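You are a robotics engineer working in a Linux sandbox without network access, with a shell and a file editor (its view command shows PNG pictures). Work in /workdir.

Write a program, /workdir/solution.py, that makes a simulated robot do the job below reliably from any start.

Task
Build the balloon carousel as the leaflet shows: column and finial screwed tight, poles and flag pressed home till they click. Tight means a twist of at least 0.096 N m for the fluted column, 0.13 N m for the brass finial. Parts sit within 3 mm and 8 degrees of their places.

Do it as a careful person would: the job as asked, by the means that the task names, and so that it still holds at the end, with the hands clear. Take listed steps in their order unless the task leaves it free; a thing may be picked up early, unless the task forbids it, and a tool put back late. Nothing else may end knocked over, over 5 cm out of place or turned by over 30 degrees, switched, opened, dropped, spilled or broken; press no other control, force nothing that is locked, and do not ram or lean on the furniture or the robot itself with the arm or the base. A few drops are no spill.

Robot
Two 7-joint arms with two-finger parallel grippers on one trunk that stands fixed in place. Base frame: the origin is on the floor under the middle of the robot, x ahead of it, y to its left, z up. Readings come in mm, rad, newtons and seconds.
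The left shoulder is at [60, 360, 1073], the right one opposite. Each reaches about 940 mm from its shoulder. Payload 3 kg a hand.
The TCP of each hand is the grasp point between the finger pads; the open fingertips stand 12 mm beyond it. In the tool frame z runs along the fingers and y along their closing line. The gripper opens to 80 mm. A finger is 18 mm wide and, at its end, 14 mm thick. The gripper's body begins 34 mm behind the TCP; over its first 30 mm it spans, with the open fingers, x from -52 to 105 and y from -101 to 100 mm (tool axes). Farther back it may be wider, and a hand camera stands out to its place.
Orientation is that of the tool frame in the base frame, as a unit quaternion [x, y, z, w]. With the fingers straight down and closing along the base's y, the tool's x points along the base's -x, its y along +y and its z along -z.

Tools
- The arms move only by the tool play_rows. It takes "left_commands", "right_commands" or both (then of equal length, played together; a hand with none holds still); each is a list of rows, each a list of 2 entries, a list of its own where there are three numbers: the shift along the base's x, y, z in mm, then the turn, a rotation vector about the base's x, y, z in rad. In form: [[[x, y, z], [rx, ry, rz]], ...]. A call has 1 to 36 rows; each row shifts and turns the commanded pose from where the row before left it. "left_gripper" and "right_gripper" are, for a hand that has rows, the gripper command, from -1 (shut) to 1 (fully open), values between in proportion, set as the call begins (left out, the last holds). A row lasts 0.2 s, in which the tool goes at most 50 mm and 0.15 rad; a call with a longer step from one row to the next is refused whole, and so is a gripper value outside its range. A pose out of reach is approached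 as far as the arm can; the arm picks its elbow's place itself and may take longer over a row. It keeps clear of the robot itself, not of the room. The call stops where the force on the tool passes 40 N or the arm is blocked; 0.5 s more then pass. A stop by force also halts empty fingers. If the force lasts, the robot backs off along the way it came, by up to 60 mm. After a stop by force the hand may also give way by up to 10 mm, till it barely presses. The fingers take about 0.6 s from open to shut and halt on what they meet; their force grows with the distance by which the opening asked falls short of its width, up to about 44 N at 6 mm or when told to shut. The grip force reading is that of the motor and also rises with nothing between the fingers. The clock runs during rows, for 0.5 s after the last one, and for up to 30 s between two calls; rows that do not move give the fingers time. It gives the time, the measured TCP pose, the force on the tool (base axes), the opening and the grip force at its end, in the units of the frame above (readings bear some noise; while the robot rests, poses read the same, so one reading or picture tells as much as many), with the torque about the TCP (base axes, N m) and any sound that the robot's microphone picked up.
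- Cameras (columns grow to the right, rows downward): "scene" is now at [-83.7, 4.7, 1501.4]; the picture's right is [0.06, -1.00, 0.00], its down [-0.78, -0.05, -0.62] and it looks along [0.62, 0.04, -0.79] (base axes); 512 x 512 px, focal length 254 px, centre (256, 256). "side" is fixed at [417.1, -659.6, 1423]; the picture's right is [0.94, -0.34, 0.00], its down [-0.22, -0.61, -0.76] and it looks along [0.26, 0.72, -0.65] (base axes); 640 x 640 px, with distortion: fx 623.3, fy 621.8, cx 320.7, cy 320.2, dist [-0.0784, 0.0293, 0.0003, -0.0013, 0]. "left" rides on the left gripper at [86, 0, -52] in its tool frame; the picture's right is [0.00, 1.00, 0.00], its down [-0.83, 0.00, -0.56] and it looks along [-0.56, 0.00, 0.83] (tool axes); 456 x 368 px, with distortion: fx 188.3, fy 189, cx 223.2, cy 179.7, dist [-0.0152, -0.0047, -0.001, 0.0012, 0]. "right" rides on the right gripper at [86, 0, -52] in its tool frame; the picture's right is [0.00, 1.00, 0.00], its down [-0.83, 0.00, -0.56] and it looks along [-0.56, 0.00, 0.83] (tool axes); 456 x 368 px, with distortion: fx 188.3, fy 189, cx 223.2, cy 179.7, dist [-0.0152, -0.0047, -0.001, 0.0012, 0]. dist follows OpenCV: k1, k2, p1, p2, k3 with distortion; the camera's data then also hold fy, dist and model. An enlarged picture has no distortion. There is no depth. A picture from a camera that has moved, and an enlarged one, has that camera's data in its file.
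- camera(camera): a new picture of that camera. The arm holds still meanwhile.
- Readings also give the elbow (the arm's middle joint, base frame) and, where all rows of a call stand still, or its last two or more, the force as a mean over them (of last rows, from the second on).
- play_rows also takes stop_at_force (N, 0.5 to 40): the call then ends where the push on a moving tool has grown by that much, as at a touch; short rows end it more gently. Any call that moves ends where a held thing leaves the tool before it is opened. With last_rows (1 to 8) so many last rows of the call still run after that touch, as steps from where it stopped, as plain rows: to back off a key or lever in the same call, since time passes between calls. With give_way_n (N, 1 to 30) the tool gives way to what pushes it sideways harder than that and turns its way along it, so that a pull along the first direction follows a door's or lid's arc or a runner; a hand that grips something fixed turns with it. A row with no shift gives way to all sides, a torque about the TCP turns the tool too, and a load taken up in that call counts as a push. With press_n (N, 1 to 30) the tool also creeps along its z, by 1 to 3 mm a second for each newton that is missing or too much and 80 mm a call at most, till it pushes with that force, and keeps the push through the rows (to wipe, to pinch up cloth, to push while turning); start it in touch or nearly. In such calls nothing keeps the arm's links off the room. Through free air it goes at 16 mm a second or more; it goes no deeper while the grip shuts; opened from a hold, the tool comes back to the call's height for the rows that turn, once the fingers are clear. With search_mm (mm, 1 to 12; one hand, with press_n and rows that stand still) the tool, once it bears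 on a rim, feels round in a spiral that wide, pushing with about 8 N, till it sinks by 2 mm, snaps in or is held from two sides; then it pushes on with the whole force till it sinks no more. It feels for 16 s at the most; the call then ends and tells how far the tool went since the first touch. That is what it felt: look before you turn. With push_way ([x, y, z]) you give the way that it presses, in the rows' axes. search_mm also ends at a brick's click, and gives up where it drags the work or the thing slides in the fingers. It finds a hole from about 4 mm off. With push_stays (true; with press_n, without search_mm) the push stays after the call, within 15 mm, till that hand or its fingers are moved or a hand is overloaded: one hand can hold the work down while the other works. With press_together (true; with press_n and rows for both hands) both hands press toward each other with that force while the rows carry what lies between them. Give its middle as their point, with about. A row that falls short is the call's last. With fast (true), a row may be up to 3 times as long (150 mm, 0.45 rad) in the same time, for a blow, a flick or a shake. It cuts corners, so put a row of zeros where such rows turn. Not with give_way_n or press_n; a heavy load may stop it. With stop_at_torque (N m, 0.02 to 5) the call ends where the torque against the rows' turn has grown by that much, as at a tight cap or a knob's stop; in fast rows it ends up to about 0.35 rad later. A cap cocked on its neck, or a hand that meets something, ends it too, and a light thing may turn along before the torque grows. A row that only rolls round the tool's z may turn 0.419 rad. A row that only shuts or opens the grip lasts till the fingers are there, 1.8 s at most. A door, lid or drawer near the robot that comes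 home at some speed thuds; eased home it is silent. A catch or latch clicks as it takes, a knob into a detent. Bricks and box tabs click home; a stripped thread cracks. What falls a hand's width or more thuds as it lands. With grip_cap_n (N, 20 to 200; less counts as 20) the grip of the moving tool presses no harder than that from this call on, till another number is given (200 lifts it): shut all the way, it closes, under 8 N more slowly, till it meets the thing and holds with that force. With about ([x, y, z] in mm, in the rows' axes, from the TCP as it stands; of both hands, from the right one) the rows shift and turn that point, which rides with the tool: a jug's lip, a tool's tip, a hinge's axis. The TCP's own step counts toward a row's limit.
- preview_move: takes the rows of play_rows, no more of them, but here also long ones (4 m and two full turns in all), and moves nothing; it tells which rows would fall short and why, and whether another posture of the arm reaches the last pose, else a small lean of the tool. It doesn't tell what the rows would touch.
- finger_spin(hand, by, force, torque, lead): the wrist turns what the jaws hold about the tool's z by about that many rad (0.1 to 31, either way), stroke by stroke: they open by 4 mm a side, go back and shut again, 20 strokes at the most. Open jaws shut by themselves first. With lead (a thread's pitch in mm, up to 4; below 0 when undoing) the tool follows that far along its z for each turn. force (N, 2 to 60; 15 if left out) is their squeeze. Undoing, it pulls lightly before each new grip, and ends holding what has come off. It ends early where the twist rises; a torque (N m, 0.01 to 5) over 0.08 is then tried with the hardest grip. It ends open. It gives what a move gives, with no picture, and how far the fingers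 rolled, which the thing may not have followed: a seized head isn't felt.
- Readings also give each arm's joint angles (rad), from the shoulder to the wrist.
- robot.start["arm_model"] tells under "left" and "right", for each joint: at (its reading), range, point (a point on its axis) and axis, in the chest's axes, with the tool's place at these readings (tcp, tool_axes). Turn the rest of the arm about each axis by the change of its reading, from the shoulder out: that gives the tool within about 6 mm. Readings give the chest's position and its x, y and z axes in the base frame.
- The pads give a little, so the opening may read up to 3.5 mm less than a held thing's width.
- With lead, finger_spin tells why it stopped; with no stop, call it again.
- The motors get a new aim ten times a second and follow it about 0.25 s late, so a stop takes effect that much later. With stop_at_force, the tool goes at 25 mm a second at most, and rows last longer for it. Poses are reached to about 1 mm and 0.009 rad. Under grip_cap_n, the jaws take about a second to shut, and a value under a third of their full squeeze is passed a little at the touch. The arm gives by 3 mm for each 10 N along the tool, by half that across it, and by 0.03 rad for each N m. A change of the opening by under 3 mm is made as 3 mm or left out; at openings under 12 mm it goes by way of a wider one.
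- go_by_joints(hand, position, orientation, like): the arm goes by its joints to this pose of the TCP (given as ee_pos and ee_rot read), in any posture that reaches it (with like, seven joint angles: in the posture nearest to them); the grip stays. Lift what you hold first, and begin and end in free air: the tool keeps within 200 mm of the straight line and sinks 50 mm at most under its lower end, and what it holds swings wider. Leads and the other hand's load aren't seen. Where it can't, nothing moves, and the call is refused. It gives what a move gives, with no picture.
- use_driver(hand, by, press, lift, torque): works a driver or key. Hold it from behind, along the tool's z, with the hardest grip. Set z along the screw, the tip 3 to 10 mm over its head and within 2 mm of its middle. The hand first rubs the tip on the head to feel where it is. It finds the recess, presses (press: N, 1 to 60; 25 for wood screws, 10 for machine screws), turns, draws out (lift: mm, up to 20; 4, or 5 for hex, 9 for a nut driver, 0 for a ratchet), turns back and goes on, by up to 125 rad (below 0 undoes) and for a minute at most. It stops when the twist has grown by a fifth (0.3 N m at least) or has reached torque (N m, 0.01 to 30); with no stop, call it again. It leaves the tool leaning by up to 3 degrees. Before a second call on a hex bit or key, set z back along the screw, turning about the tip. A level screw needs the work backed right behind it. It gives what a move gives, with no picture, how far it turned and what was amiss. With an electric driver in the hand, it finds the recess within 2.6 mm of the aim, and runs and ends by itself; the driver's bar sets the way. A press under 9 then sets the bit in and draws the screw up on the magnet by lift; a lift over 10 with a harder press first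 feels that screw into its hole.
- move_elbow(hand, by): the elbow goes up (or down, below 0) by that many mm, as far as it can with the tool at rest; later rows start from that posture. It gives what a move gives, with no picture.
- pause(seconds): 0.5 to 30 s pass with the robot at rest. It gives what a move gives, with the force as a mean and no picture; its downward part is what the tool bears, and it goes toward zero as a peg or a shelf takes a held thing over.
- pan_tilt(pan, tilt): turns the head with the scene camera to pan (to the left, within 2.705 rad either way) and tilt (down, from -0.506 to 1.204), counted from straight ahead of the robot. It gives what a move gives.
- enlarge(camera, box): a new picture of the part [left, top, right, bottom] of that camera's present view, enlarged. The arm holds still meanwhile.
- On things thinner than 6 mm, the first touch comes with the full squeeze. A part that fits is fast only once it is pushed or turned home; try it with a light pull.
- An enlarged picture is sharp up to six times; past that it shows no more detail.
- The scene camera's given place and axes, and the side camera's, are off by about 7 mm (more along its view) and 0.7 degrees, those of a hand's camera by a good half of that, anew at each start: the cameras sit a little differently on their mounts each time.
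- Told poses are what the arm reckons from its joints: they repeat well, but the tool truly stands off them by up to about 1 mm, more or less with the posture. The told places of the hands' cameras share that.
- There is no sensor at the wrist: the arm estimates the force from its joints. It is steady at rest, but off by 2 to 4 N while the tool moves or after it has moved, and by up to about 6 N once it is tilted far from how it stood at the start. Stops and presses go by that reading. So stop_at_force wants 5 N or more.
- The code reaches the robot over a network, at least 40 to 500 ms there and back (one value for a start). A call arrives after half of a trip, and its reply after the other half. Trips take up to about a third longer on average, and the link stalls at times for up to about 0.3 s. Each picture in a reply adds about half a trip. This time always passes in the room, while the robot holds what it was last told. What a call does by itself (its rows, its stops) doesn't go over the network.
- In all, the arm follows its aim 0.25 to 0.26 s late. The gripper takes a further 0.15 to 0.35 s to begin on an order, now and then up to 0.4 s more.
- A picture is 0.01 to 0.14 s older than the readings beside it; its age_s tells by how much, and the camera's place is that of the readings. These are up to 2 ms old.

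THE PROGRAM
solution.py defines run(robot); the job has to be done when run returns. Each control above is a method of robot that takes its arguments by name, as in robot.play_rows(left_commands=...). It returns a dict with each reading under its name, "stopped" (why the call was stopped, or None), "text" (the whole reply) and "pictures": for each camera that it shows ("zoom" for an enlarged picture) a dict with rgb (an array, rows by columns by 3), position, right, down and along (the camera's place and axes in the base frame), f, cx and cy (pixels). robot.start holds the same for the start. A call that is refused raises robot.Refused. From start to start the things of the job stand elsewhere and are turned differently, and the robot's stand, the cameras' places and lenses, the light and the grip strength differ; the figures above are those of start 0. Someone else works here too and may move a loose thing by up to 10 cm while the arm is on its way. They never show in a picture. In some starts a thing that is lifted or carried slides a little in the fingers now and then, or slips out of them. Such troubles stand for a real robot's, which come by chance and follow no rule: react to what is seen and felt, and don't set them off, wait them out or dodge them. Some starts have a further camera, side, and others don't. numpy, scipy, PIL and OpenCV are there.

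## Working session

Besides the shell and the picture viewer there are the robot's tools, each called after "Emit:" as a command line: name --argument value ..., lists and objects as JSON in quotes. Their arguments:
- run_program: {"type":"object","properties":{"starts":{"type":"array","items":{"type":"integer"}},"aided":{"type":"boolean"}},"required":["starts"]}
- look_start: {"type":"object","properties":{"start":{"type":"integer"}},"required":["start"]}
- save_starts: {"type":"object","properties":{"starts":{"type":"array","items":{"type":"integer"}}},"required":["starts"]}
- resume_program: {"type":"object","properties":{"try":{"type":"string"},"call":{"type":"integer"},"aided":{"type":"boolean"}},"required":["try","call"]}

Start 0 reads:
time: 0.0
left_ee_pos: [481.9, 255.4, 1068.3]
left_ee_rot: [0.0, 1.0, 0.0, 0.0]
left_force: [0.0, 0.0, 0.0]
left_ft_torque: [0.0, 0.0, 0.0]
left_opening: 80.1
left_grip_force: 0.1
left_joint angles: [0.103, -0.339, 0.133, 2.438, 0.051, 1.04, 0.202]
left_elbow: [31.0, 351.9, 1397.8]
right_ee_pos: [524.4, -206.1, 1025.6]
right_ee_rot: [0.0, 1.0, 0.001, 0.0]
right_force: [0.0, 0.0, 0.0]
right_ft_torque: [0.0, 0.0, 0.0]
right_opening: 80.1
right_grip_force: 0.0
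right_joint angles: [0.227, -0.12, 0.093, 2.334, 0.014, 0.929, 0.309]
right_elbow: [101.1, -343.0, 1397.2]
chest position: [-0.1, 0.0, 1073.1]
chest axes: [[1.0, 0.0, 0.0], [0.0, 1.0, 0.0], [0.0, 0.0, 1.0]]
head pan, tilt: [0.059, 0.904]
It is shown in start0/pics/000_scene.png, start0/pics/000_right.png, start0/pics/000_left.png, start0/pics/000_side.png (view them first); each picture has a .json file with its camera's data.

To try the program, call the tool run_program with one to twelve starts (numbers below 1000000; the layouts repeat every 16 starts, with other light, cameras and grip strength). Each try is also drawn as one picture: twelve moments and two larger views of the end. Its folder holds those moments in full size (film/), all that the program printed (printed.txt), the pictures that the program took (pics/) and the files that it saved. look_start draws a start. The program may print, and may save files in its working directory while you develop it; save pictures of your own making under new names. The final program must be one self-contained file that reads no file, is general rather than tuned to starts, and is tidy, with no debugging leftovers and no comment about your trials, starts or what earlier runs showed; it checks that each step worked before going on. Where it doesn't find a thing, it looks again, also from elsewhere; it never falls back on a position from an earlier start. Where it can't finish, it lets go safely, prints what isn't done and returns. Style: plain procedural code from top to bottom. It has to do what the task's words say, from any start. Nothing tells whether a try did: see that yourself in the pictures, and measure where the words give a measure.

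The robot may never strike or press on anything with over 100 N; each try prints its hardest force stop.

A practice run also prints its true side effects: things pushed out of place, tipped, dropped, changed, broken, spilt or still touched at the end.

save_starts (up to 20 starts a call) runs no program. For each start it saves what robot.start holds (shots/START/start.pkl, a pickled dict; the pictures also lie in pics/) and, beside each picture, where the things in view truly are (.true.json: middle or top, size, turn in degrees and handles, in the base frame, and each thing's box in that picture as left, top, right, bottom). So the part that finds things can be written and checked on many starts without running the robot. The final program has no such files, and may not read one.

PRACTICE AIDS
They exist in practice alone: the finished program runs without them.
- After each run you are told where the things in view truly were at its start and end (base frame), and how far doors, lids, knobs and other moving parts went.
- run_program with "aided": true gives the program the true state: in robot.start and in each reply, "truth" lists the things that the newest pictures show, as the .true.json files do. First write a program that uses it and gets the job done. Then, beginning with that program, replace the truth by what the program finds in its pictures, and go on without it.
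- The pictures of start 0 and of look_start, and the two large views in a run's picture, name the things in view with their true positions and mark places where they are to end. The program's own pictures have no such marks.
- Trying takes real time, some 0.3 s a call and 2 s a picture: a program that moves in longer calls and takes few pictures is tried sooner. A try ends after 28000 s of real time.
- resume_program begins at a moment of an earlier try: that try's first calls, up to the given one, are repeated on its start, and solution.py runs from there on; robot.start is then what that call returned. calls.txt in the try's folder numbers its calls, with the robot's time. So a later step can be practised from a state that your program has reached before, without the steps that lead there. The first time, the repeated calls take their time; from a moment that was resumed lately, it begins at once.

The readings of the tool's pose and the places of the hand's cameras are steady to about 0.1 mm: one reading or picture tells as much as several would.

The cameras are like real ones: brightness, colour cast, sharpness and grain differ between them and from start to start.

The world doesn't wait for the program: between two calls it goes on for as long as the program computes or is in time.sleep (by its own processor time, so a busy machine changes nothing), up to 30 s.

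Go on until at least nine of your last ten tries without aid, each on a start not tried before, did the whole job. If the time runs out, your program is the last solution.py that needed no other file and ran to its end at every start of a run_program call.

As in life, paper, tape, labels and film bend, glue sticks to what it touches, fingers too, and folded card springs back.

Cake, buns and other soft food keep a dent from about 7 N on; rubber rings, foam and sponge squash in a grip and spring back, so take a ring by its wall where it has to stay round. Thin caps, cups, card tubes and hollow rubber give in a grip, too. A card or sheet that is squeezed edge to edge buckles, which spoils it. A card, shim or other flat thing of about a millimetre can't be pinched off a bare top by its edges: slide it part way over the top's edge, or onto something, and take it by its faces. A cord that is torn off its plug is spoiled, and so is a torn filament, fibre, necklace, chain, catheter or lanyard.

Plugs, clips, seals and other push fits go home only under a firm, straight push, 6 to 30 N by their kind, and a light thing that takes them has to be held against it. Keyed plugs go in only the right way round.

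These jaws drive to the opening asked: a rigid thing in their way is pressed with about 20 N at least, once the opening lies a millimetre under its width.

```bash
cd /workdir && ls -laR . | head -50 && for f in start0/pics/*.json; do echo $f; cat $f; echo; done; nproc; free -g; python3 -V
```

```text
.:
total 16
drwxr-xr-x  4 agent agent 4096 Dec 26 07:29 .
drwxr-xr-x 22 root  root  4096 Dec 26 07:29 ..
drwxr-xr-x  2 agent agent 4096 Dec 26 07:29 pics
drwxr-xr-x  3 agent agent 4096 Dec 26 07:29 start0

./pics:
total 8
drwxr-xr-x 2 agent agent 4096 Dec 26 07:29 .
drwxr-xr-x 4 agent agent 4096 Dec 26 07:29 ..

./start0:
total 12
drwxr-xr-x 3 agent agent 4096 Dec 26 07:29 .
drwxr-xr-x 4 agent agent 4096 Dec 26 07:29 ..
drwxr-xr-x 2 agent agent 4096 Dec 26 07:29 pics

./start0/pics:
total 1352
drwxr-xr-x 2 agent agent   4096 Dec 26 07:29 .
drwxr-xr-x 3 agent agent   4096 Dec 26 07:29 ..
-rw-r--r-- 1 agent agent    273 Jan  1  1970 000_left.json
-rw-r--r-- 1 agent agent 225794 Jan  1  1970 000_left.png
-rw-r--r-- 1 agent agent    275 Jan  1  1970 000_right.json
-rw-r--r-- 1 agent agent 221891 Jan  1  1970 000_right.png
-rw-r--r-- 1 agent agent    194 Jan  1  1970 000_scene.json
-rw-r--r-- 1 agent agent 377727 Jan  1  1970 000_scene.png
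-rw-r--r-- 1 agent agent    271 Jan  1  1970 000_side.json
-rw-r--r-- 1 agent agent 520496 Jan  1  1970 000_side.png
start0/pics/000_left.json
{"position": [395.5, 254.7, 1120.7], "right": [0.0003, 1.0, -0.0012], "down": [0.8276, 0.0005, 0.5613], "along": [0.5613, -0.0012, -0.8276], "f": 188.3, "cx": 223.2, "cy": 179.7, "fy": 189.0, "dist": [-0.0152, -0.0047, -0.001, 0.0012, 0], "model": "radial", "age_s": 0.117}
start0/pics/000_right.json
{"position": [437.5, -205.4, 1077.2], "right": [0.0018, 1.0, -0.0002], "down": [0.8273, -0.0014, 0.5617], "along": [0.5617, -0.0011, -0.8273], "f": 188.3, "cx": 223.2, "cy": 179.7, "fy": 189.0, "dist": [-0.0152, -0.0047, -0.001, 0.0012, 0], "model": "radial", "age_s": 0.111}
start0/pics/000_scene.json
{"position": [-83.7, 4.7, 1501.4], "right": [0.0587, -0.9983, 0.0], "down": [-0.7844, -0.0461, -0.6185], "along": [0.6175, 0.0363, -0.7858], "f": 254.3, "cx": 256.0, "cy": 256.0, "age_s": 0.133}
start0/pics/000_side.json
{"position": [417.1, -659.6, 1423.0], "right": [0.94, -0.3412, 0.0], "down": [-0.221, -0.6088, -0.7619], "along": [0.26, 0.7162, -0.6476], "f": 623.3, "cx": 320.7, "cy": 320.2, "fy": 621.8, "dist": [-0.0784, 0.0293, 0.0003, -0.0013, 0], "model": "radial", "age_s": 0.114}
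2
               total        used        free      shared  buff/cache   available
Mem:               3           0           3           0           0           3
Swap:              0           0           0
Python 3.13.15
```

View /workdir/start0/pics/000_scene.png

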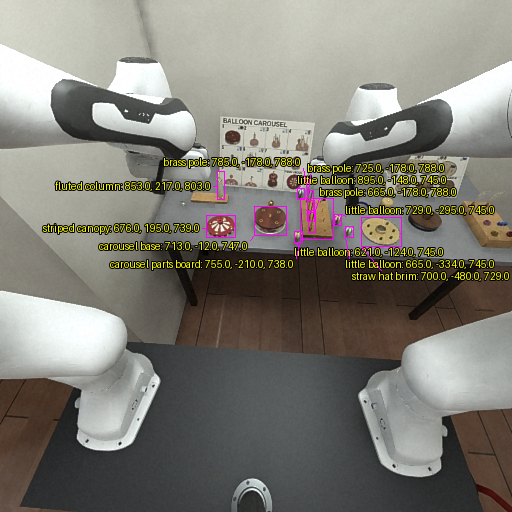

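View /workdir/start0/pics/000_right.png

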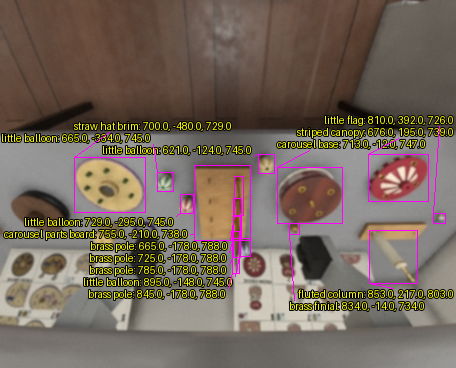

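View /workdir/start0/pics/000_left.png

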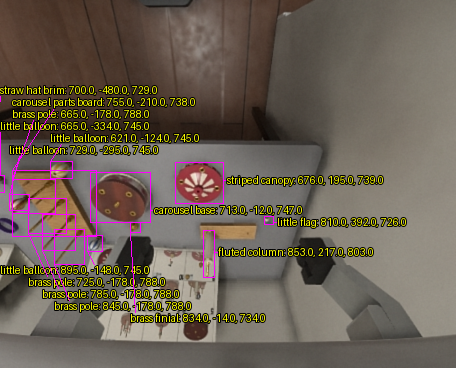

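View /workdir/start0/pics/000_side.png

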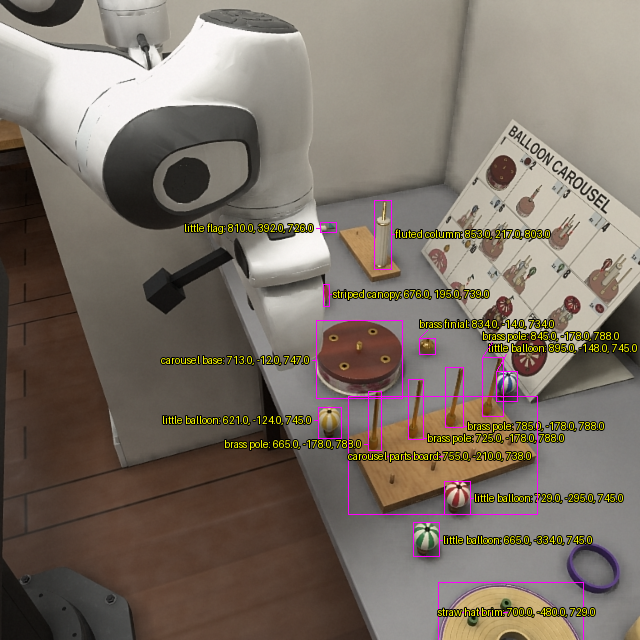

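Emit:
save_starts --starts '[0,1,2,3,4,5,6,7,8,9,10,11,12,13,14,15]'

```text
shots/0: start.pkl, pics/000_scene.true.json, pics/000_right.true.json, pics/000_left.true.json, pics/000_side.true.json
shots/1: start.pkl, pics/000_scene.true.json, pics/000_right.true.json, pics/000_left.true.json, pics/000_side.true.json
shots/2: start.pkl, pics/000_scene.true.json, pics/000_right.true.json, pics/000_left.true.json, pics/000_side.true.json
shots/3: start.pkl, pics/000_scene.true.json, pics/000_right.true.json, pics/000_left.true.json, pics/000_side.true.json
shots/4: start.pkl, pics/000_scene.true.json, pics/000_right.true.json, pics/000_left.true.json, pics/000_side.true.json
shots/5: start.pkl, pics/000_scene.true.json, pics/000_right.true.json, pics/000_left.true.json, pics/000_side.true.json
shots/6: start.pkl, pics/000_scene.true.json, pics/000_right.true.json, pics/000_left.true.json, pics/000_side.true.json
shots/7: start.pkl, pics/000_scene.true.json, pics/000_right.true.json, pics/000_left.true.json, pics/000_side.true.json
shots/8: start.pkl, pics/000_scene.true.json, pics/000_right.true.json, pics/000_left.true.json, pics/000_side.true.json
shots/9: start.pkl, pics/000_scene.true.json, pics/000_right.true.json, pics/000_left.true.json, pics/000_side.true.json
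shots/10: start.pkl, pics/000_scene.true.json, pics/000_right.true.json, pics/000_left.true.json, pics/000_side.true.json
shots/11: start.pkl, pics/000_scene.true.json, pics/000_right.true.json, pics/000_left.true.json, pics/000_side.true.json
shots/12: start.pkl, pics/000_scene.true.json, pics/000_right.true.json, pics/000_left.true.json, pics/000_side.true.json
shots/13: start.pkl, pics/000_scene.true.json, pics/000_right.true.json, pics/000_left.true.json, pics/000_side.true.json
shots/14: start.pkl, pics/000_scene.true.json, pics/000_right.true.json, pics/000_left.true.json, pics/000_side.true.json
shots/15: start.pkl, pics/000_scene.true.json, pics/000_right.true.json, pics/000_left.true.json, pics/000_side.true.json
```

```bash
cd /workdir && ls -R shots | head -40; cat shots/0/pics/*side*.true.json
```

```text
shots:
0
1
10
11
12
13
14
15
2
3
4
5
6
7
8
9

shots/0:
pics
start.pkl

shots/0/pics:
000_left.json
000_left.png
000_left.true.json
000_right.json
000_right.png
000_right.true.json
000_scene.json
000_scene.png
000_scene.true.json
000_side.json
000_side.png
000_side.true.json

shots/1:
pics
start.pkl

{"time_s": 0.0, "things": [{"name": "carousel base", "centre": [713.0, -12.0, 747.0], "size": [136.0, 136.0, 54.0], "yaw": -6.0, "tilt": 0, "foot_top_z": [720.0, 774.0], "box": [316, 320, 402, 398]}, {"name": "little balloon", "centre": [729.0, -295.0, 745.0], "size": [31.0, 31.0, 50.0], "yaw": -24.0, "tilt": 0, "foot_top_z": [720.0, 770.0], "box": [444, 481, 470, 514]}, {"name": "little balloon", "centre": [895.0, -148.0, 745.0], "size": [31.0, 31.0, 50.0], "yaw": 0.0, "tilt": 0, "foot_top_z": [720.0, 770.0], "box": [496, 371, 517, 401]}, {"name": "little balloon", "centre": [621.0, -124.0, 745.0], "size": [31.0, 31.0, 50.0], "yaw": 26.0, "tilt": 0, "foot_top_z":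 [720.0, 770.0], "box": [318, 407, 341, 438]}, {"name": "little balloon", "centre": [665.0, -334.0, 745.0], "size": [31.0, 31.0, 50.0], "yaw": 12.0, "tilt": 0, "foot_top_z": [720.0, 770.0], "box": [413, 522, 439, 556]}, {"name": "striped canopy", "centre": [676.0, 195.0, 739.0], "size": [120.0, 120.0, 38.0], "yaw": 123.0, "tilt": 0, "foot_top_z": [720.0, 758.0], "box": [323, 284, 329, 306]}, {"name": "fluted column", "centre": [853.0, 217.0, 803.0], "size": [24.0, 24.0, 139.0], "yaw": -90.0, "tilt": 0, "foot_top_z": [734.0, 873.0], "box": [374, 200, 391, 269]}, {"name": "brass pole", "centre": [665.0, -178.0, 788.0], "size": [13.0, 13.0, 122.0], "yaw": -90.0, "tilt": 0, "foot_top_z": [727.0, 849.0], "box": [368, 391, 381, 450]}, {"name": "brass pole", "centre": [725.0, -178.0, 788.0], "size": [13.0, 13.0, 122.0], "yaw": -90.0, "tilt": 0, "foot_top_z": [727.0, 849.0], "box": [408, 379, 423, 439]}, {"name": "brass pole", "centre": [785.0, -178.0, 788.0], "size": [13.0, 13.0, 122.0], "yaw": -90.0, "tilt": 0, "foot_top_z": [727.0, 849.0], "box": [445, 367, 463, 427]}, {"name": "brass pole", "centre": [845.0, -178.0, 788.0], "size": [13.0, 13.0, 122.0], "yaw": -90.0, "tilt": 0, "foot_top_z": [727.0, 849.0], "box": [482, 357, 503, 416]}, {"name": "brass finial", "centre": [834.0, -14.0, 734.0], "size": [25.0, 25.0, 29.0], "yaw": 165.0, "tilt": 0, "foot_top_z": [720.0, 749.0], "box": [419, 338, 435, 354]}, {"name": "little flag", "centre": [810.0, 392.0, 726.0], "size": [27.0, 14.0, 36.0], "yaw": 93.0, "tilt": 102, "foot_top_z": [713.0, 740.0], "box": [320, 222, 336, 232]}, {"name": "carousel parts board", "centre": [755.0, -210.0, 738.0], "size": [120.0, 230.0, 36.0], "yaw": -90.0, "tilt": 0, "foot_top_z": [720.0, 756.0], "box": [348, 396, 537, 514]}, {"name": "straw hat brim",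 "centre": [700.0, -480.0, 729.0], "size": [160.0, 160.0, 18.0], "yaw": -78.0, "tilt": 0, "foot_top_z": [720.0, 738.0], "box": [438, 582, 583, 645]}]}
```

```bash
cd /workdir && cat > /tmp/tr.py <<'E'
import json,glob,pickle
for s in range(16):
    th={}
    for f in sorted(glob.glob(f'shots/{s}/pics/*.true.json')):
        for t in json.load(open(f))['things']:
            th[(t['name'],tuple(t['centre']))]=t
    print('---',s,[f.split('_')[-1][:-10] for f in sorted(glob.glob(f'shots/{s}/pics/*.true.json'))])
    for k in sorted(th):
        t=th[k]
        print('  ',t['name'],t['centre'],t['size'],t['yaw'],t['tilt'],t['foot_top_z'], {a:b for a,b in t.items() if a not in('name','centre','size','yaw','tilt','foot_top_z','box')})
d=pickle.load(open('shots/0/start.pkl','rb'))
for k,v in d.items():
    if k!='pictures': print(k,v)
print({k:(v if k!='rgb' else v.shape) for k,v in d['pictures']['left'].items()})
E
python3 /tmp/tr.py
```

```text
--- 0 ['left', 'right', 'scene', 'side']
   brass finial [834.0, -14.0, 734.0] [25.0, 25.0, 29.0] 165.0 0 [720.0, 749.0] {}
   brass pole [665.0, -178.0, 788.0] [13.0, 13.0, 122.0] -90.0 0 [727.0, 849.0] {}
   brass pole [725.0, -178.0, 788.0] [13.0, 13.0, 122.0] -90.0 0 [727.0, 849.0] {}
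   brass pole [785.0, -178.0, 788.0] [13.0, 13.0, 122.0] -90.0 0 [727.0, 849.0] {}
   brass pole [845.0, -178.0, 788.0] [13.0, 13.0, 122.0] -90.0 0 [727.0, 849.0] {}
   carousel base [713.0, -12.0, 747.0] [136.0, 136.0, 54.0] -6.0 0 [720.0, 774.0] {}
   carousel parts board [755.0, -210.0, 738.0] [120.0, 230.0, 36.0] -90.0 0 [720.0, 756.0] {}
   fluted column [853.0, 217.0, 803.0] [24.0, 24.0, 139.0] -90.0 0 [734.0, 873.0] {}
   little balloon [621.0, -124.0, 745.0] [31.0, 31.0, 50.0] 26.0 0 [720.0, 770.0] {}
   little balloon [665.0, -334.0, 745.0] [31.0, 31.0, 50.0] 12.0 0 [720.0, 770.0] {}
   little balloon [729.0, -295.0, 745.0] [31.0, 31.0, 50.0] -24.0 0 [720.0, 770.0] {}
   little balloon [895.0, -148.0, 745.0] [31.0, 31.0, 50.0] 0.0 0 [720.0, 770.0] {}
   little flag [810.0, 392.0, 726.0] [27.0, 14.0, 36.0] 93.0 102 [713.0, 740.0] {}
   straw hat brim [700.0, -480.0, 729.0] [160.0, 160.0, 18.0] -78.0 0 [720.0, 738.0] {}
   striped canopy [676.0, 195.0, 739.0] [120.0, 120.0, 38.0] 123.0 0 [720.0, 758.0] {}
--- 1 ['left', 'right', 'scene', 'side']
   brass finial [689.0, 103.0, 734.0] [25.0, 25.0, 29.0] -54.0 0 [720.0, 749.0] {}
   brass pole [620.0, -163.0, 788.0] [13.0, 13.0, 122.0] -90.0 0 [727.0, 849.0] {}
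   brass pole [680.0, -163.0, 788.0] [13.0, 13.0, 122.0] -90.0 0 [727.0, 849.0] {}
   brass pole [740.0, -162.0, 788.0] [13.0, 13.0, 122.0] -90.0 0 [727.0, 849.0] {}
   brass pole [800.0, -162.0, 788.0] [13.0, 13.0, 122.0] -90.0 0 [727.0, 849.0] {}
   carousel base [808.0, 82.0, 747.0] [136.0, 136.0, 54.0] -2.0 0 [720.0, 774.0] {}
   carousel parts board [710.0, -194.0, 738.0] [120.0, 230.0, 36.0] -90.0 0 [720.0, 756.0] {}
   fluted column [800.0, 215.0, 803.0] [24.0, 24.0, 139.0] -90.0 0 [734.0, 873.0] {}
   hat band [795.0, -430.0, 726.0] [58.0, 58.0, 13.0] -90.0 0 [720.0, 733.0] {}
   little balloon [537.0, -3.0, 745.0] [31.0, 31.0, 50.0] 125.0 0 [720.0, 770.0] {}
   little balloon [636.0, -94.0, 745.0] [31.0, 31.0, 50.0] -64.0 0 [720.0, 770.0] {}
   little balloon [837.0, -305.0, 745.0] [31.0, 31.0, 50.0] 149.0 0 [720.0, 770.0] {}
   little balloon [863.0, -84.0, 745.0] [31.0, 31.0, 50.0] -3.0 0 [720.0, 770.0] {}
   little flag [849.0, 270.0, 726.0] [27.0, 14.0, 36.0] -120.0 102 [713.0, 740.0] {}
   peg board [800.0, 270.0, 732.0] [170.0, 60.0, 25.0] -90.0 0 [720.0, 745.0] {}
   striped canopy [687.0, 260.0, 739.0] [120.0, 120.0, 38.0] 2.0 0 [720.0, 758.0] {}
--- 2 ['left', 'right', 'scene', 'side']
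   brass finial [793.0, 425.0, 734.0] [25.0, 25.0, 29.0] 109.0 0 [720.0, 749.0] {}
   brass pole [623.0, -196.0, 788.0] [13.0, 13.0, 122.0] -90.0 0 [727.0, 849.0] {}
   brass pole [683.0, -196.0, 788.0] [13.0, 13.0, 122.0] -90.0 0 [727.0, 849.0] {}
   brass pole [743.0, -196.0, 788.0] [13.0, 13.0, 122.0] -90.0 0 [727.0, 849.0] {}
   brass pole [803.0, -197.0, 788.0] [13.0, 13.0, 122.0] -90.0 0 [727.0, 849.0] {}
   carousel base [678.0, 9.0, 747.0] [136.0, 136.0, 54.0] 118.0 0 [720.0, 774.0] {}
   carousel parts board [712.0, -228.0, 738.0] [120.0, 230.0, 36.0] -90.0 0 [720.0, 756.0] {}
   fluted column [824.0, 231.0, 803.0] [24.0, 24.0, 139.0] -83.0 0 [734.0, 873.0] {}
   hat band [795.0, -430.0, 726.0] [58.0, 58.0, 13.0] -90.0 0 [720.0, 733.0] {}
   little balloon [536.0, -207.0, 745.0] [31.0, 31.0, 50.0] 134.0 0 [720.0, 770.0] {}
   little balloon [679.0, -248.0, 763.0] [31.0, 31.0, 50.0] 145.0 0 [738.0, 788.0] {}
   little balloon [815.0, -121.0, 745.0] [31.0, 31.0, 50.0] 113.0 0 [720.0, 770.0] {}
   little balloon [844.0, -50.0, 745.0] [31.0, 31.0, 50.0] 89.0 0 [720.0, 770.0] {}
   little flag [717.0, 398.0, 726.0] [27.0, 14.0, 36.0] -82.0 102 [713.0, 740.0] {}
   straw hat brim [650.0, -480.0, 729.0] [160.0, 160.0, 18.0] -78.0 0 [720.0, 738.0] {}
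   striped canopy [656.0, 197.0, 739.0] [120.0, 120.0, 38.0] 65.0 0 [720.0, 758.0] {}
--- 3 ['left', 'right', 'scene', 'side']
   brass finial [859.0, 237.0, 734.0] [25.0, 25.0, 29.0] -145.0 0 [720.0, 749.0] {}
   brass pole [615.0, -128.0, 788.0] [13.0, 13.0, 122.0] -90.0 0 [727.0, 849.0] {}
   brass pole [675.0, -128.0, 788.0] [13.0, 13.0, 122.0] -90.0 0 [727.0, 849.0] {}
   brass pole [735.0, -128.0, 788.0] [13.0, 13.0, 122.0] -90.0 0 [727.0, 849.0] {}
   brass pole [795.0, -128.0, 788.0] [13.0, 13.0, 122.0] -90.0 0 [727.0, 849.0] {}
   carousel base [751.0, 111.0, 747.0] [136.0, 136.0, 54.0] 179.0 0 [720.0, 774.0] {}
   carousel parts board [705.0, -160.0, 738.0] [120.0, 230.0, 36.0] -90.0 0 [720.0, 756.0] {}
   fluted column [794.0, 279.0, 803.0] [24.0, 24.0, 139.0] -79.0 0 [734.0, 873.0] {}
   hat band [795.0, -380.0, 726.0] [58.0, 58.0, 13.0] -90.0 0 [720.0, 733.0] {}
   little balloon [624.0, -252.0, 745.0] [31.0, 31.0, 50.0] 59.0 0 [720.0, 770.0] {}
   little balloon [713.0, -77.0, 745.0] [31.0, 31.0, 50.0] -9.0 0 [720.0, 770.0] {}
   little balloon [758.0, -21.0, 745.0] [31.0, 31.0, 50.0] 63.0 0 [720.0, 770.0] {}
   little balloon [861.0, -41.0, 745.0] [31.0, 31.0, 50.0] 84.0 0 [720.0, 770.0] {}
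   little flag [849.0, 319.0, 725.0] [27.0, 14.0, 36.0] -118.0 92 [714.0, 735.0] {}
   peg board [783.0, 333.0, 732.0] [170.0, 60.0, 25.0] -79.0 0 [720.0, 745.0] {}
   striped canopy [635.0, 349.0, 739.0] [120.0, 120.0, 38.0] -131.0 0 [720.0, 758.0] {}
--- 4 ['left', 'right', 'scene', 'side']
   brass finial [620.0, 79.0, 734.0] [25.0, 25.0, 29.0] -136.0 0 [720.0, 749.0] {}
   brass pole [577.0, -194.0, 788.0] [13.0, 13.0, 122.0] -82.0 0 [727.0, 849.0] {}
   brass pole [636.0, -186.0, 788.0] [13.0, 13.0, 122.0] -82.0 0 [727.0, 849.0] {}
   brass pole [696.0, -177.0, 788.0] [13.0, 13.0, 122.0] -82.0 0 [727.0, 849.0] {}
   brass pole [755.0, -168.0, 788.0] [13.0, 13.0, 122.0] -82.0 0 [727.0, 849.0] {}
   carousel base [762.0, 10.0, 747.0] [136.0, 136.0, 54.0] -138.0 0 [720.0, 774.0] {}
   carousel parts board [670.0, -213.0, 738.0] [120.0, 230.0, 36.0] -82.0 0 [720.0, 756.0] {}
   fluted column [769.0, 180.0, 803.0] [24.0, 24.0, 139.0] -74.0 0 [734.0, 873.0] {}
   little balloon [551.0, -266.0, 745.0] [31.0, 31.0, 50.0] -125.0 0 [720.0, 770.0] {}
   little balloon [589.0, -8.0, 745.0] [31.0, 31.0, 50.0] 131.0 0 [720.0, 770.0] {}
   little balloon [730.0, -332.0, 745.0] [31.0, 31.0, 50.0] 32.0 0 [720.0, 770.0] {}
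   little balloon [818.0, -128.0, 745.0] [31.0, 31.0, 50.0] 12.0 0 [720.0, 770.0] {}
   little flag [872.0, 340.0, 726.0] [27.0, 14.0, 36.0] 102.0 102 [713.0, 740.0] {}
   peg board [755.0, 233.0, 732.0] [170.0, 60.0, 25.0] -74.0 0 [720.0, 745.0] {}
   straw hat brim [650.0, -480.0, 729.0] [160.0, 160.0, 18.0] -78.0 0 [720.0, 738.0] {}
   striped canopy [620.0, 260.0, 739.0] [120.0, 120.0, 38.0] -93.0 0 [720.0, 758.0] {}
--- 5 ['left', 'right', 'scene', 'side']
   brass finial [805.0, 156.0, 734.0] [25.0, 25.0, 29.0] -117.0 0 [720.0, 749.0] {}
   brass pole [623.0, -170.0, 788.0] [13.0, 13.0, 122.0] -91.0 0 [727.0, 849.0] {}
   brass pole [683.0, -171.0, 788.0] [13.0, 13.0, 122.0] -91.0 0 [727.0, 849.0] {}
   brass pole [743.0, -172.0, 788.0] [13.0, 13.0, 122.0] -91.0 0 [727.0, 849.0] {}
   brass pole [803.0, -173.0, 788.0] [13.0, 13.0, 122.0] -91.0 0 [727.0, 849.0] {}
   carousel base [720.0, -30.0, 747.0] [136.0, 136.0, 54.0] -89.0 0 [720.0, 774.0] {}
   carousel parts board [713.0, -204.0, 738.0] [120.0, 230.0, 36.0] -91.0 0 [720.0, 756.0] {}
   fluted column [801.0, 221.0, 803.0] [24.0, 24.0, 139.0] -85.0 0 [734.0, 873.0] {}
   hat band [795.0, -430.0, 726.0] [58.0, 58.0, 13.0] -90.0 0 [720.0, 733.0] {}
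   little balloon [544.0, -261.0, 745.0] [31.0, 31.0, 50.0] 129.0 0 [720.0, 770.0] {}
   little balloon [544.0, -144.0, 745.0] [31.0, 31.0, 50.0] 177.0 0 [720.0, 770.0] {}
   little balloon [622.0, -320.0, 745.0] [31.0, 31.0, 50.0] -166.0 0 [720.0, 770.0] {}
   little balloon [854.0, -220.0, 732.0] [31.0, 31.0, 50.0] -86.0 77 [707.0, 757.0] {}
   little flag [883.0, 276.0, 726.0] [27.0, 14.0, 36.0] 82.0 102 [713.0, 740.0] {}
   straw hat brim [650.0, -480.0, 729.0] [160.0, 160.0, 18.0] -78.0 0 [720.0, 738.0] {}
   striped canopy [658.0, 207.0, 739.0] [120.0, 120.0, 38.0] 14.0 0 [720.0, 758.0] {}
--- 6 ['left', 'right', 'scene', 'side']
   brass finial [568.0, 240.0, 734.0] [25.0, 25.0, 29.0] -88.0 0 [720.0, 749.0] {}
   brass pole [639.0, -222.0, 788.0] [13.0, 13.0, 122.0] -81.0 0 [727.0, 849.0] {}
   brass pole [698.0, -212.0, 788.0] [13.0, 13.0, 122.0] -81.0 0 [727.0, 849.0] {}
   brass pole [757.0, -203.0, 788.0] [13.0, 13.0, 122.0] -81.0 0 [727.0, 849.0] {}
   brass pole [816.0, -193.0, 788.0] [13.0, 13.0, 122.0] -81.0 0 [727.0, 849.0] {}
   carousel base [650.0, 38.0, 747.0] [136.0, 136.0, 54.0] 84.0 0 [720.0, 774.0] {}
   carousel parts board [733.0, -239.0, 738.0] [120.0, 230.0, 36.0] -81.0 0 [720.0, 756.0] {}
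   fluted column [825.0, 133.0, 803.0] [24.0, 24.0, 139.0] -91.0 0 [734.0, 873.0] {}
   little balloon [611.0, -308.0, 745.0] [31.0, 31.0, 50.0] 87.0 0 [720.0, 770.0] {}
   little balloon [620.0, -75.0, 745.0] [31.0, 31.0, 50.0] 144.0 0 [720.0, 770.0] {}
   little balloon [711.0, -122.0, 745.0] [31.0, 31.0, 50.0] -28.0 0 [720.0, 770.0] {}
   little balloon [789.0, -157.0, 745.0] [31.0, 31.0, 50.0] 80.0 0 [720.0, 770.0] {}
   little flag [795.0, 279.0, 725.0] [27.0, 14.0, 36.0] -77.0 92 [714.0, 735.0] {}
   peg board [826.0, 188.0, 732.0] [170.0, 60.0, 25.0] -91.0 0 [720.0, 745.0] {}
   straw hat brim [650.0, -480.0, 729.0] [160.0, 160.0, 18.0] -78.0 0 [720.0, 738.0] {}
   striped canopy [699.0, 271.0, 739.0] [120.0, 120.0, 38.0] 91.0 0 [720.0, 758.0] {}
--- 7 ['left', 'right', 'scene', 'side']
   brass finial [703.0, 400.0, 734.0] [25.0, 25.0, 29.0] 134.0 0 [720.0, 749.0] {}
   brass pole [637.0, -161.0, 788.0] [13.0, 13.0, 122.0] -94.0 0 [727.0, 849.0] {}
   brass pole [697.0, -165.0, 788.0] [13.0, 13.0, 122.0] -94.0 0 [727.0, 849.0] {}
   brass pole [757.0, -169.0, 788.0] [13.0, 13.0, 122.0] -94.0 0 [727.0, 849.0] {}
   brass pole [817.0, -172.0, 788.0] [13.0, 13.0, 122.0] -94.0 0 [727.0, 849.0] {}
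   carousel base [670.0, -9.0, 747.0] [136.0, 136.0, 54.0] 127.0 0 [720.0, 774.0] {}
   carousel parts board [725.0, -199.0, 738.0] [120.0, 230.0, 36.0] -94.0 0 [720.0, 756.0] {}
   fluted column [794.0, 205.0, 803.0] [24.0, 24.0, 139.0] -78.0 0 [734.0, 873.0] {}
   little balloon [540.0, -175.0, 745.0] [31.0, 31.0, 50.0] 9.0 0 [720.0, 770.0] {}
   little balloon [567.0, -269.0, 745.0] [31.0, 31.0, 50.0] 70.0 0 [720.0, 770.0] {}
   little balloon [720.0, -297.0, 745.0] [31.0, 31.0, 50.0] 84.0 0 [720.0, 770.0] {}
   little balloon [842.0, -122.0, 745.0] [31.0, 31.0, 50.0] 142.0 0 [720.0, 770.0] {}
   little flag [689.0, 311.0, 725.0] [27.0, 14.0, 36.0] 87.0 92 [714.0, 735.0] {}
   peg board [782.0, 259.0, 732.0] [170.0, 60.0, 25.0] -78.0 0 [720.0, 745.0] {}
   straw hat brim [650.0, -480.0, 729.0] [160.0, 160.0, 18.0] -78.0 0 [720.0, 738.0] {}
   striped canopy [636.0, 177.0, 739.0] [120.0, 120.0, 38.0] -16.0 0 [720.0, 758.0] {}
--- 8 ['left', 'right', 'scene', 'side']
   brass finial [763.0, 363.0, 736.0] [25.0, 25.0, 29.0] 16.0 43 [715.0, 758.0] {}
   brass pole [599.0, -229.0, 788.0] [13.0, 13.0, 122.0] -89.0 0 [727.0, 849.0] {}
   brass pole [659.0, -227.0, 788.0] [13.0, 13.0, 122.0] -89.0 0 [727.0, 849.0] {}
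   brass pole [719.0, -226.0, 788.0] [13.0, 13.0, 122.0] -89.0 0 [727.0, 849.0] {}
   brass pole [779.0, -225.0, 788.0] [13.0, 13.0, 122.0] -89.0 0 [727.0, 849.0] {}
   carousel base [745.0, -24.0, 747.0] [136.0, 136.0, 54.0] 37.0 0 [720.0, 774.0] {}
   fluted column [777.0, 205.0, 803.0] [24.0, 24.0, 139.0] -84.0 0 [734.0, 873.0] {}
   hat block [720.0, -730.0, 749.0] [124.0, 124.0, 58.0] -90.0 0 [720.0, 778.0] {}
   little balloon [577.0, -367.0, 745.0] [31.0, 31.0, 50.0] -93.0 0 [720.0, 770.0] {}
   little balloon [660.0, -384.0, 745.0] [31.0, 31.0, 50.0] 26.0 0 [720.0, 770.0] {}
   little balloon [679.0, -156.0, 745.0] [31.0, 31.0, 50.0] 140.0 0 [720.0, 770.0] {}
   little balloon [774.0, -158.0, 745.0] [31.0, 31.0, 50.0] -134.0 0 [720.0, 770.0] {}
   little flag [724.0, 188.0, 725.0] [27.0, 14.0, 36.0] 133.0 92 [714.0, 735.0] {}
   peg board [771.0, 260.0, 732.0] [170.0, 60.0, 25.0] -84.0 0 [720.0, 745.0] {}
   straw hat brim [650.0, -530.0, 729.0] [160.0, 160.0, 18.0] -78.0 0 [720.0, 738.0] {}
   striped canopy [604.0, 193.0, 739.0] [120.0, 120.0, 38.0] -25.0 0 [720.0, 758.0] {}
--- 9 ['left', 'right', 'scene', 'side']
   brass finial [694.0, 372.0, 734.0] [25.0, 25.0, 29.0] 42.0 0 [720.0, 749.0] {}
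   brass pole [636.0, -203.0, 788.0] [13.0, 13.0, 122.0] -98.0 0 [727.0, 849.0] {}
   brass pole [695.0, -211.0, 788.0] [13.0, 13.0, 122.0] -98.0 0 [727.0, 849.0] {}
   brass pole [755.0, -219.0, 788.0] [13.0, 13.0, 122.0] -98.0 0 [727.0, 849.0] {}
   brass pole [814.0, -227.0, 788.0] [13.0, 13.0, 122.0] -98.0 0 [727.0, 849.0] {}
   carousel base [719.0, 69.0, 747.0] [136.0, 136.0, 54.0] 179.0 0 [720.0, 774.0] {}
   carousel parts board [721.0, -247.0, 738.0] [120.0, 230.0, 36.0] -98.0 0 [720.0, 756.0] {}
   fluted column [799.0, 219.0, 803.0] [24.0, 24.0, 139.0] -97.0 0 [734.0, 873.0] {}
   hat band [795.0, -430.0, 726.0] [58.0, 58.0, 13.0] -90.0 0 [720.0, 733.0] {}
   little balloon [551.0, -74.0, 745.0] [31.0, 31.0, 50.0] -172.0 0 [720.0, 770.0] {}
   little balloon [687.0, -95.0, 745.0] [31.0, 31.0, 50.0] -90.0 0 [720.0, 770.0] {}
   little balloon [801.0, -115.0, 745.0] [31.0, 31.0, 50.0] -178.0 0 [720.0, 770.0] {}
   little balloon [861.0, -136.0, 745.0] [31.0, 31.0, 50.0] -170.0 0 [720.0, 770.0] {}
   little flag [585.0, 100.0, 725.0] [27.0, 14.0, 36.0] -124.0 92 [714.0, 735.0] {}
   straw hat brim [650.0, -480.0, 729.0] [160.0, 160.0, 18.0] -78.0 0 [720.0, 738.0] {}
   striped canopy [615.0, 258.0, 739.0] [120.0, 120.0, 38.0] -14.0 0 [720.0, 758.0] {}
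--- 10 ['left', 'right', 'scene', 'side']
   brass finial [716.0, 205.0, 734.0] [25.0, 25.0, 29.0] -23.0 0 [720.0, 749.0] {}
   brass pole [594.0, -214.0, 788.0] [13.0, 13.0, 122.0] -87.0 0 [727.0, 849.0] {}
   brass pole [654.0, -211.0, 788.0] [13.0, 13.0, 122.0] -87.0 0 [727.0, 849.0] {}
   brass pole [714.0, -208.0, 788.0] [13.0, 13.0, 122.0] -87.0 0 [727.0, 849.0] {}
   brass pole [774.0, -204.0, 788.0] [13.0, 13.0, 122.0] -87.0 0 [727.0, 849.0] {}
   carousel base [697.0, -72.0, 747.0] [136.0, 136.0, 54.0] 73.0 0 [720.0, 774.0] {}
   carousel parts board [685.0, -241.0, 738.0] [120.0, 230.0, 36.0] -87.0 0 [720.0, 756.0] {}
   fluted column [771.0, 199.0, 803.0] [24.0, 24.0, 139.0] -66.0 0 [734.0, 873.0] {}
   little balloon [553.0, -365.0, 745.0] [31.0, 31.0, 50.0] -106.0 0 [720.0, 770.0] {}
   little balloon [658.0, 49.0, 745.0] [31.0, 31.0, 50.0] 71.0 0 [720.0, 770.0] {}
   little balloon [677.0, -354.0, 745.0] [31.0, 31.0, 50.0] -113.0 0 [720.0, 770.0] {}
   little balloon [760.0, -343.0, 745.0] [31.0, 31.0, 50.0] 105.0 0 [720.0, 770.0] {}
   little flag [696.0, 122.0, 725.0] [27.0, 14.0, 36.0] 155.0 92 [714.0, 735.0] {}
   peg board [748.0, 249.0, 732.0] [170.0, 60.0, 25.0] -66.0 0 [720.0, 745.0] {}
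   straw hat brim [650.0, -530.0, 729.0] [160.0, 160.0, 18.0] -78.0 0 [720.0, 738.0] {}
   striped canopy [576.0, 174.0, 739.0] [120.0, 120.0, 38.0] -42.0 0 [720.0, 758.0] {}
--- 11 ['left', 'right', 'scene', 'side']
   brass finial [753.0, 405.0, 734.0] [25.0, 25.0, 29.0] -35.0 0 [720.0, 749.0] {}
   brass pole [614.0, -236.0, 788.0] [13.0, 13.0, 122.0] -80.0 0 [727.0, 849.0] {}
   brass pole [673.0, -225.0, 788.0] [13.0, 13.0, 122.0] -80.0 0 [727.0, 849.0] {}
   brass pole [732.0, -215.0, 788.0] [13.0, 13.0, 122.0] -80.0 0 [727.0, 849.0] {}
   brass pole [791.0, -204.0, 788.0] [13.0, 13.0, 122.0] -80.0 0 [727.0, 849.0] {}
   carousel base [624.0, 30.0, 747.0] [136.0, 136.0, 54.0] -94.0 0 [720.0, 774.0] {}
   fluted column [774.0, 213.0, 803.0] [24.0, 24.0, 139.0] -64.0 0 [734.0, 873.0] {}
   hat block [720.0, -680.0, 749.0] [124.0, 124.0, 58.0] -90.0 0 [720.0, 778.0] {}
   little balloon [680.0, -108.0, 745.0] [31.0, 31.0, 50.0] -54.0 0 [720.0, 770.0] {}
   little balloon [755.0, -127.0, 745.0] [31.0, 31.0, 50.0] 163.0 0 [720.0, 770.0] {}
   little balloon [771.0, -46.0, 745.0] [31.0, 31.0, 50.0] -39.0 0 [720.0, 770.0] {}
   little balloon [860.0, 56.0, 745.0] [31.0, 31.0, 50.0] -12.0 0 [720.0, 770.0] {}
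   little flag [733.0, 181.0, 726.0] [27.0, 14.0, 36.0] -10.0 102 [713.0, 740.0] {}
   peg board [750.0, 262.0, 732.0] [170.0, 60.0, 25.0] -64.0 0 [720.0, 745.0] {}
   straw hat brim [650.0, -480.0, 729.0] [160.0, 160.0, 18.0] -78.0 0 [720.0, 738.0] {}
   striped canopy [602.0, 178.0, 739.0] [120.0, 120.0, 38.0] 179.0 0 [720.0, 758.0] {}
--- 12 ['left', 'right', 'scene', 'side']
   brass finial [851.0, 317.0, 734.0] [25.0, 25.0, 29.0] -170.0 0 [720.0, 749.0] {}
   brass pole [615.0, -68.0, 788.0] [13.0, 13.0, 122.0] -100.0 0 [727.0, 849.0] {}
   brass pole [674.0, -79.0, 788.0] [13.0, 13.0, 122.0] -100.0 0 [727.0, 849.0] {}
   brass pole [733.0, -90.0, 788.0] [13.0, 13.0, 122.0] -100.0 0 [727.0, 849.0] {}
   brass pole [792.0, -100.0, 788.0] [13.0, 13.0, 122.0] -100.0 0 [727.0, 849.0] {}
   carousel base [774.0, 94.0, 747.0] [136.0, 136.0, 54.0] 61.0 0 [720.0, 774.0] {}
   carousel parts board [698.0, -116.0, 738.0] [120.0, 230.0, 36.0] -100.0 0 [720.0, 756.0] {}
   fluted column [790.0, 261.0, 803.0] [24.0, 24.0, 139.0] -93.0 0 [734.0, 873.0] {}
   little balloon [536.0, 128.0, 745.0] [31.0, 31.0, 50.0] -23.0 0 [720.0, 770.0] {}
   little balloon [737.0, -281.0, 745.0] [31.0, 31.0, 50.0] -122.0 0 [720.0, 770.0] {}
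   little balloon [868.0, -163.0, 745.0] [31.0, 31.0, 50.0] -112.0 0 [720.0, 770.0] {}
   little balloon [877.0, -226.0, 745.0] [31.0, 31.0, 50.0] -54.0 0 [720.0, 770.0] {}
   little flag [764.0, 444.0, 726.0] [27.0, 14.0, 36.0] 37.0 102 [713.0, 740.0] {}
   peg board [793.0, 316.0, 732.0] [170.0, 60.0, 25.0] -93.0 0 [720.0, 745.0] {}
   straw hat brim [650.0, -430.0, 729.0] [160.0, 160.0, 18.0] -78.0 0 [720.0, 738.0] {}
   striped canopy [638.0, 369.0, 739.0] [120.0, 120.0, 38.0] 166.0 0 [720.0, 758.0] {}
--- 13 ['left', 'right', 'scene', 'side']
   brass finial [568.0, 261.0, 734.0] [25.0, 25.0, 29.0] 21.0 0 [720.0, 749.0] {}
   brass pole [584.0, -92.0, 788.0] [13.0, 13.0, 122.0] -81.0 0 [727.0, 849.0] {}
   brass pole [643.0, -83.0, 788.0] [13.0, 13.0, 122.0] -81.0 0 [727.0, 849.0] {}
   brass pole [702.0, -73.0, 788.0] [13.0, 13.0, 122.0] -81.0 0 [727.0, 849.0] {}
   brass pole [761.0, -64.0, 788.0] [13.0, 13.0, 122.0] -81.0 0 [727.0, 849.0] {}
   carousel base [711.0, 89.0, 747.0] [136.0, 136.0, 54.0] 54.0 0 [720.0, 774.0] {}
   carousel parts board [678.0, -110.0, 738.0] [120.0, 230.0, 36.0] -81.0 0 [720.0, 756.0] {}
   fluted column [813.0, 329.0, 803.0] [24.0, 24.0, 139.0] -72.0 0 [734.0, 873.0] {}
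   hat band [795.0, -330.0, 726.0] [58.0, 58.0, 13.0] -90.0 0 [720.0, 733.0] {}
   little balloon [537.0, 54.0, 745.0] [31.0, 31.0, 50.0] 89.0 0 [720.0, 770.0] {}
   little balloon [653.0, -195.0, 745.0] [31.0, 31.0, 50.0] 84.0 0 [720.0, 770.0] {}
   little balloon [775.0, -154.0, 763.0] [31.0, 31.0, 50.0] -118.0 0 [738.0, 788.0] {}
   little balloon [821.0, -220.0, 745.0] [31.0, 31.0, 50.0] -7.0 0 [720.0, 770.0] {}
   little flag [668.0, 253.0, 726.0] [27.0, 14.0, 36.0] -54.0 102 [713.0, 740.0] {}
   straw hat brim [650.0, -380.0, 729.0] [160.0, 160.0, 18.0] -78.0 0 [720.0, 738.0] {}
   striped canopy [622.0, 418.0, 739.0] [120.0, 120.0, 38.0] -50.0 0 [720.0, 758.0] {}
--- 14 ['left', 'right', 'scene', 'side']
   brass finial [831.0, 426.0, 734.0] [25.0, 25.0, 29.0] -57.0 0 [720.0, 749.0] {}
   brass pole [647.0, -122.0, 788.0] [13.0, 13.0, 122.0] -88.0 0 [727.0, 849.0] {}
   brass pole [707.0, -119.0, 788.0] [13.0, 13.0, 122.0] -88.0 0 [727.0, 849.0] {}
   brass pole [767.0, -116.0, 788.0] [13.0, 13.0, 122.0] -88.0 0 [727.0, 849.0] {}
   brass pole [826.0, -114.0, 788.0] [13.0, 13.0, 122.0] -88.0 0 [727.0, 849.0] {}
   carousel base [660.0, 58.0, 747.0] [136.0, 136.0, 54.0] -24.0 0 [720.0, 774.0] {}
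   carousel parts board [738.0, -150.0, 738.0] [120.0, 230.0, 36.0] -88.0 0 [720.0, 756.0] {}
   fluted column [822.0, 273.0, 803.0] [24.0, 24.0, 139.0] -89.0 0 [734.0, 873.0] {}
   hat band [795.0, -380.0, 726.0] [58.0, 58.0, 13.0] -90.0 0 [720.0, 733.0] {}
   little balloon [554.0, -225.0, 745.0] [31.0, 31.0, 50.0] -167.0 0 [720.0, 770.0] {}
   little balloon [571.0, -63.0, 745.0] [31.0, 31.0, 50.0] 177.0 0 [720.0, 770.0] {}
   little balloon [653.0, -246.0, 745.0] [31.0, 31.0, 50.0] -143.0 0 [720.0, 770.0] {}
   little balloon [828.0, 118.0, 745.0] [31.0, 31.0, 50.0] 43.0 0 [720.0, 770.0] {}
   little flag [625.0, 191.0, 725.0] [27.0, 14.0, 36.0] -159.0 92 [714.0, 735.0] {}
   straw hat brim [650.0, -430.0, 729.0] [160.0, 160.0, 18.0] -78.0 0 [720.0, 738.0] {}
   striped canopy [654.0, 367.0, 739.0] [120.0, 120.0, 38.0] -57.0 0 [720.0, 758.0] {}
--- 15 ['left', 'right', 'scene', 'side']
   brass finial [779.0, 200.0, 734.0] [25.0, 25.0, 29.0] 153.0 0 [720.0, 749.0] {}
   brass pole [655.0, -173.0, 788.0] [13.0, 13.0, 122.0] -81.0 0 [727.0, 849.0] {}
   brass pole [714.0, -164.0, 788.0] [13.0, 13.0, 122.0] -81.0 0 [727.0, 849.0] {}
   brass pole [773.0, -155.0, 788.0] [13.0, 13.0, 122.0] -81.0 0 [727.0, 849.0] {}
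   brass pole [833.0, -146.0, 788.0] [13.0, 13.0, 122.0] -81.0 0 [727.0, 849.0] {}
   carousel base [737.0, 60.0, 747.0] [136.0, 136.0, 54.0] -91.0 0 [720.0, 774.0] {}
   carousel parts board [749.0, -191.0, 738.0] [120.0, 230.0, 36.0] -81.0 0 [720.0, 756.0] {}
   fluted column [759.0, 248.0, 803.0] [24.0, 24.0, 139.0] -96.0 0 [734.0, 873.0] {}
   little balloon [561.0, -50.0, 745.0] [31.0, 31.0, 50.0] -59.0 0 [720.0, 770.0] {}
   little balloon [601.0, 53.0, 745.0] [31.0, 31.0, 50.0] -98.0 0 [720.0, 770.0] {}
   little balloon [723.0, -245.0, 763.0] [31.0, 31.0, 50.0] 106.0 0 [738.0, 788.0] {}
   little balloon [769.0, -64.0, 745.0] [31.0, 31.0, 50.0] -40.0 0 [720.0, 770.0] {}
   little flag [544.0, 183.0, 726.0] [27.0, 14.0, 36.0] -164.0 102 [713.0, 740.0] {}
   peg board [765.0, 303.0, 732.0] [170.0, 60.0, 25.0] -96.0 0 [720.0, 745.0] {}
   straw hat brim [650.0, -480.0, 729.0] [160.0, 160.0, 18.0] -78.0 0 [720.0, 738.0] {}
   striped canopy [605.0, 323.0, 739.0] [120.0, 120.0, 38.0] -35.0 0 [720.0, 758.0] {}
stopped None
text time: 0.0
left_ee_pos: [481.9, 255.4, 1068.3]
left_ee_rot: [0.0, 1.0, 0.0, 0.0]
left_force: [0.0, 0.0, 0.0]
left_ft_torque: [0.0, 0.0, 0.0]
left_opening: 80.1
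left_grip_force: 0.1
left_joint angles: [0.103, -0.339, 0.133, 2.438, 0.051, 1.04, 0.202]
left_elbow: [31.0, 351.9, 1397.8]
right_ee_pos: [524.4, -206.1, 1025.6]
right_ee_rot: [0.0, 1.0, 0.001, 0.0]
right_force: [0.0, 0.0, 0.0]
right_ft_torque: [0.0, 0.0, 0.0]
right_opening: 80.1
right_grip_force: 0.0
right_joint angles: [0.227, -0.12, 0.093, 2.334, 0.014, 0.929, 0.309]
right_elbow: [101.1, -343.0, 1397.2]
chest position: [-0.1, 0.0, 1073.1]
chest axes: [[1.0, 0.0, 0.0], [0.0, 1.0, 0.0], [0.0, 0.0, 1.0]]
head pan, tilt: [0.059, 0.904]
time 0.0
left_ee_pos [481.9, 255.4, 1068.3]
left_ee_rot [0.0, 1.0, 0.0, 0.0]
left_force [0.0, 0.0, 0.0]
left_ft_torque [0.0, 0.0, 0.0]
left_opening 80.1
left_grip_force 0.1
left_joint angles [0.103, -0.339, 0.133, 2.438, 0.051, 1.04, 0.202]
left_elbow [31.0, 351.9, 1397.8]
right_ee_pos [524.4, -206.1, 1025.6]
right_ee_rot [0.0, 1.0, 0.001, 0.0]
right_force [0.0, 0.0, 0.0]
right_ft_torque [0.0, 0.0, 0.0]
right_opening 80.1
right_grip_force 0.0
right_joint angles [0.227, -0.12, 0.093, 2.334, 0.014, 0.929, 0.309]
right_elbow [101.1, -343.0, 1397.2]
chest position [-0.1, 0.0, 1073.1]
chest axes [[1.0, 0.0, 0.0], [0.0, 1.0, 0.0], [0.0, 0.0, 1.0]]
head pan, tilt [0.059, 0.904]
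arm_model {'left': {'at': [0.1028, -0.33929, 0.13265, 2.43753, 0.05096, 1.04091, 0.20281], 'range': [[-2.86234, 2.86234], [-1.72788, 1.72788], [-2.86234, 2.86234], [0.10472, 3.03687], [-2.86234, 2.86234], [-0.57596, 3.12414], [-3.64774, 2.07694]], 'point': [[60.0, 360.0, 0.0], [60.0, 360.0, 0.0], [-44.6, 370.8, 298.0], [31.0, 352.0, 325.2], [395.5, 273.0, 202.3], [395.5, 273.0, 202.3], [481.8, 255.4, 95.3]], 'axis': [[0.0, 0.0, -1.0], [0.1026, 0.9947, 0.0], [0.331, -0.0342, -0.943], [0.2257, 0.9732, 0.044], [-0.8454, 0.1732, 0.5053], [0.2007, 0.9796, 0.0], [-0.0001, 0.0001, 1.0]], 'slides': [False, False, False, False, False, False, False], 'tcp': [481.8, 255.3, -4.7], 'tool_axes': [[-1.0, -0.0007, -0.0001], [-0.0007, 1.0, -0.0001], [0.0001, -0.0001, -1.0]]}, 'right': {'at': [0.22689, -0.12025, 0.0918, 2.33281, 0.01466, 0.92782, 0.3098], 'range': [[-2.86234, 2.86234], [-1.72788, 1.72788], [-2.86234, 2.86234], [0.10472, 3.03687], [-2.86234, 2.86234], [-0.57596, 3.12414], [-3.64774, 2.07694]], 'point': [[60.0, -360.0, 0.0], [60.0, -360.0, 0.0], [23.1, -368.5, 313.7], [100.8, -342.8, 323.6], [440.4, -233.0, 159.6], [440.4, -233.0, 159.6], [524.3, -206.1, 52.7]], 'axis': [[0.0, 0.0, 1.0], [-0.2249, 0.9744, 0.0], [-0.1169, -0.027, 0.9928], [-0.3125, 0.9498, -0.011], [0.7627, 0.244, -0.599], [-0.3042, 0.9526, 0.0008], [0.0005, 0.001, -1.0]], 'slides': [False, False, False, False, False, False, False], 'tcp': [524.3, -206.0, -47.3], 'tool_axes': [[-1.0, 0.0007, -0.0005], [0.0007, 1.0, 0.001], [0.0005, 0.001, -1.0]]}}
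{'position': array([ 395.5,  254.7, 1120.7]), 'right': array([ 3.0e-04,  1.0e+00, -1.2e-03]), 'down': array([8.276e-01, 5.000e-04, 5.613e-01]), 'along': array([ 0.5613, -0.0012, -0.8276]), 'f': 188.3, 'cx': 223.2, 'cy': 179.7, 'fy': 189.0, 'dist': array([-0.0152, -0.0047, -0.001 ,  0.0012,  0.    ]), 'model': 'radial', 'age_s': 0.117, 'rgb': (368, 456, 3)}
```

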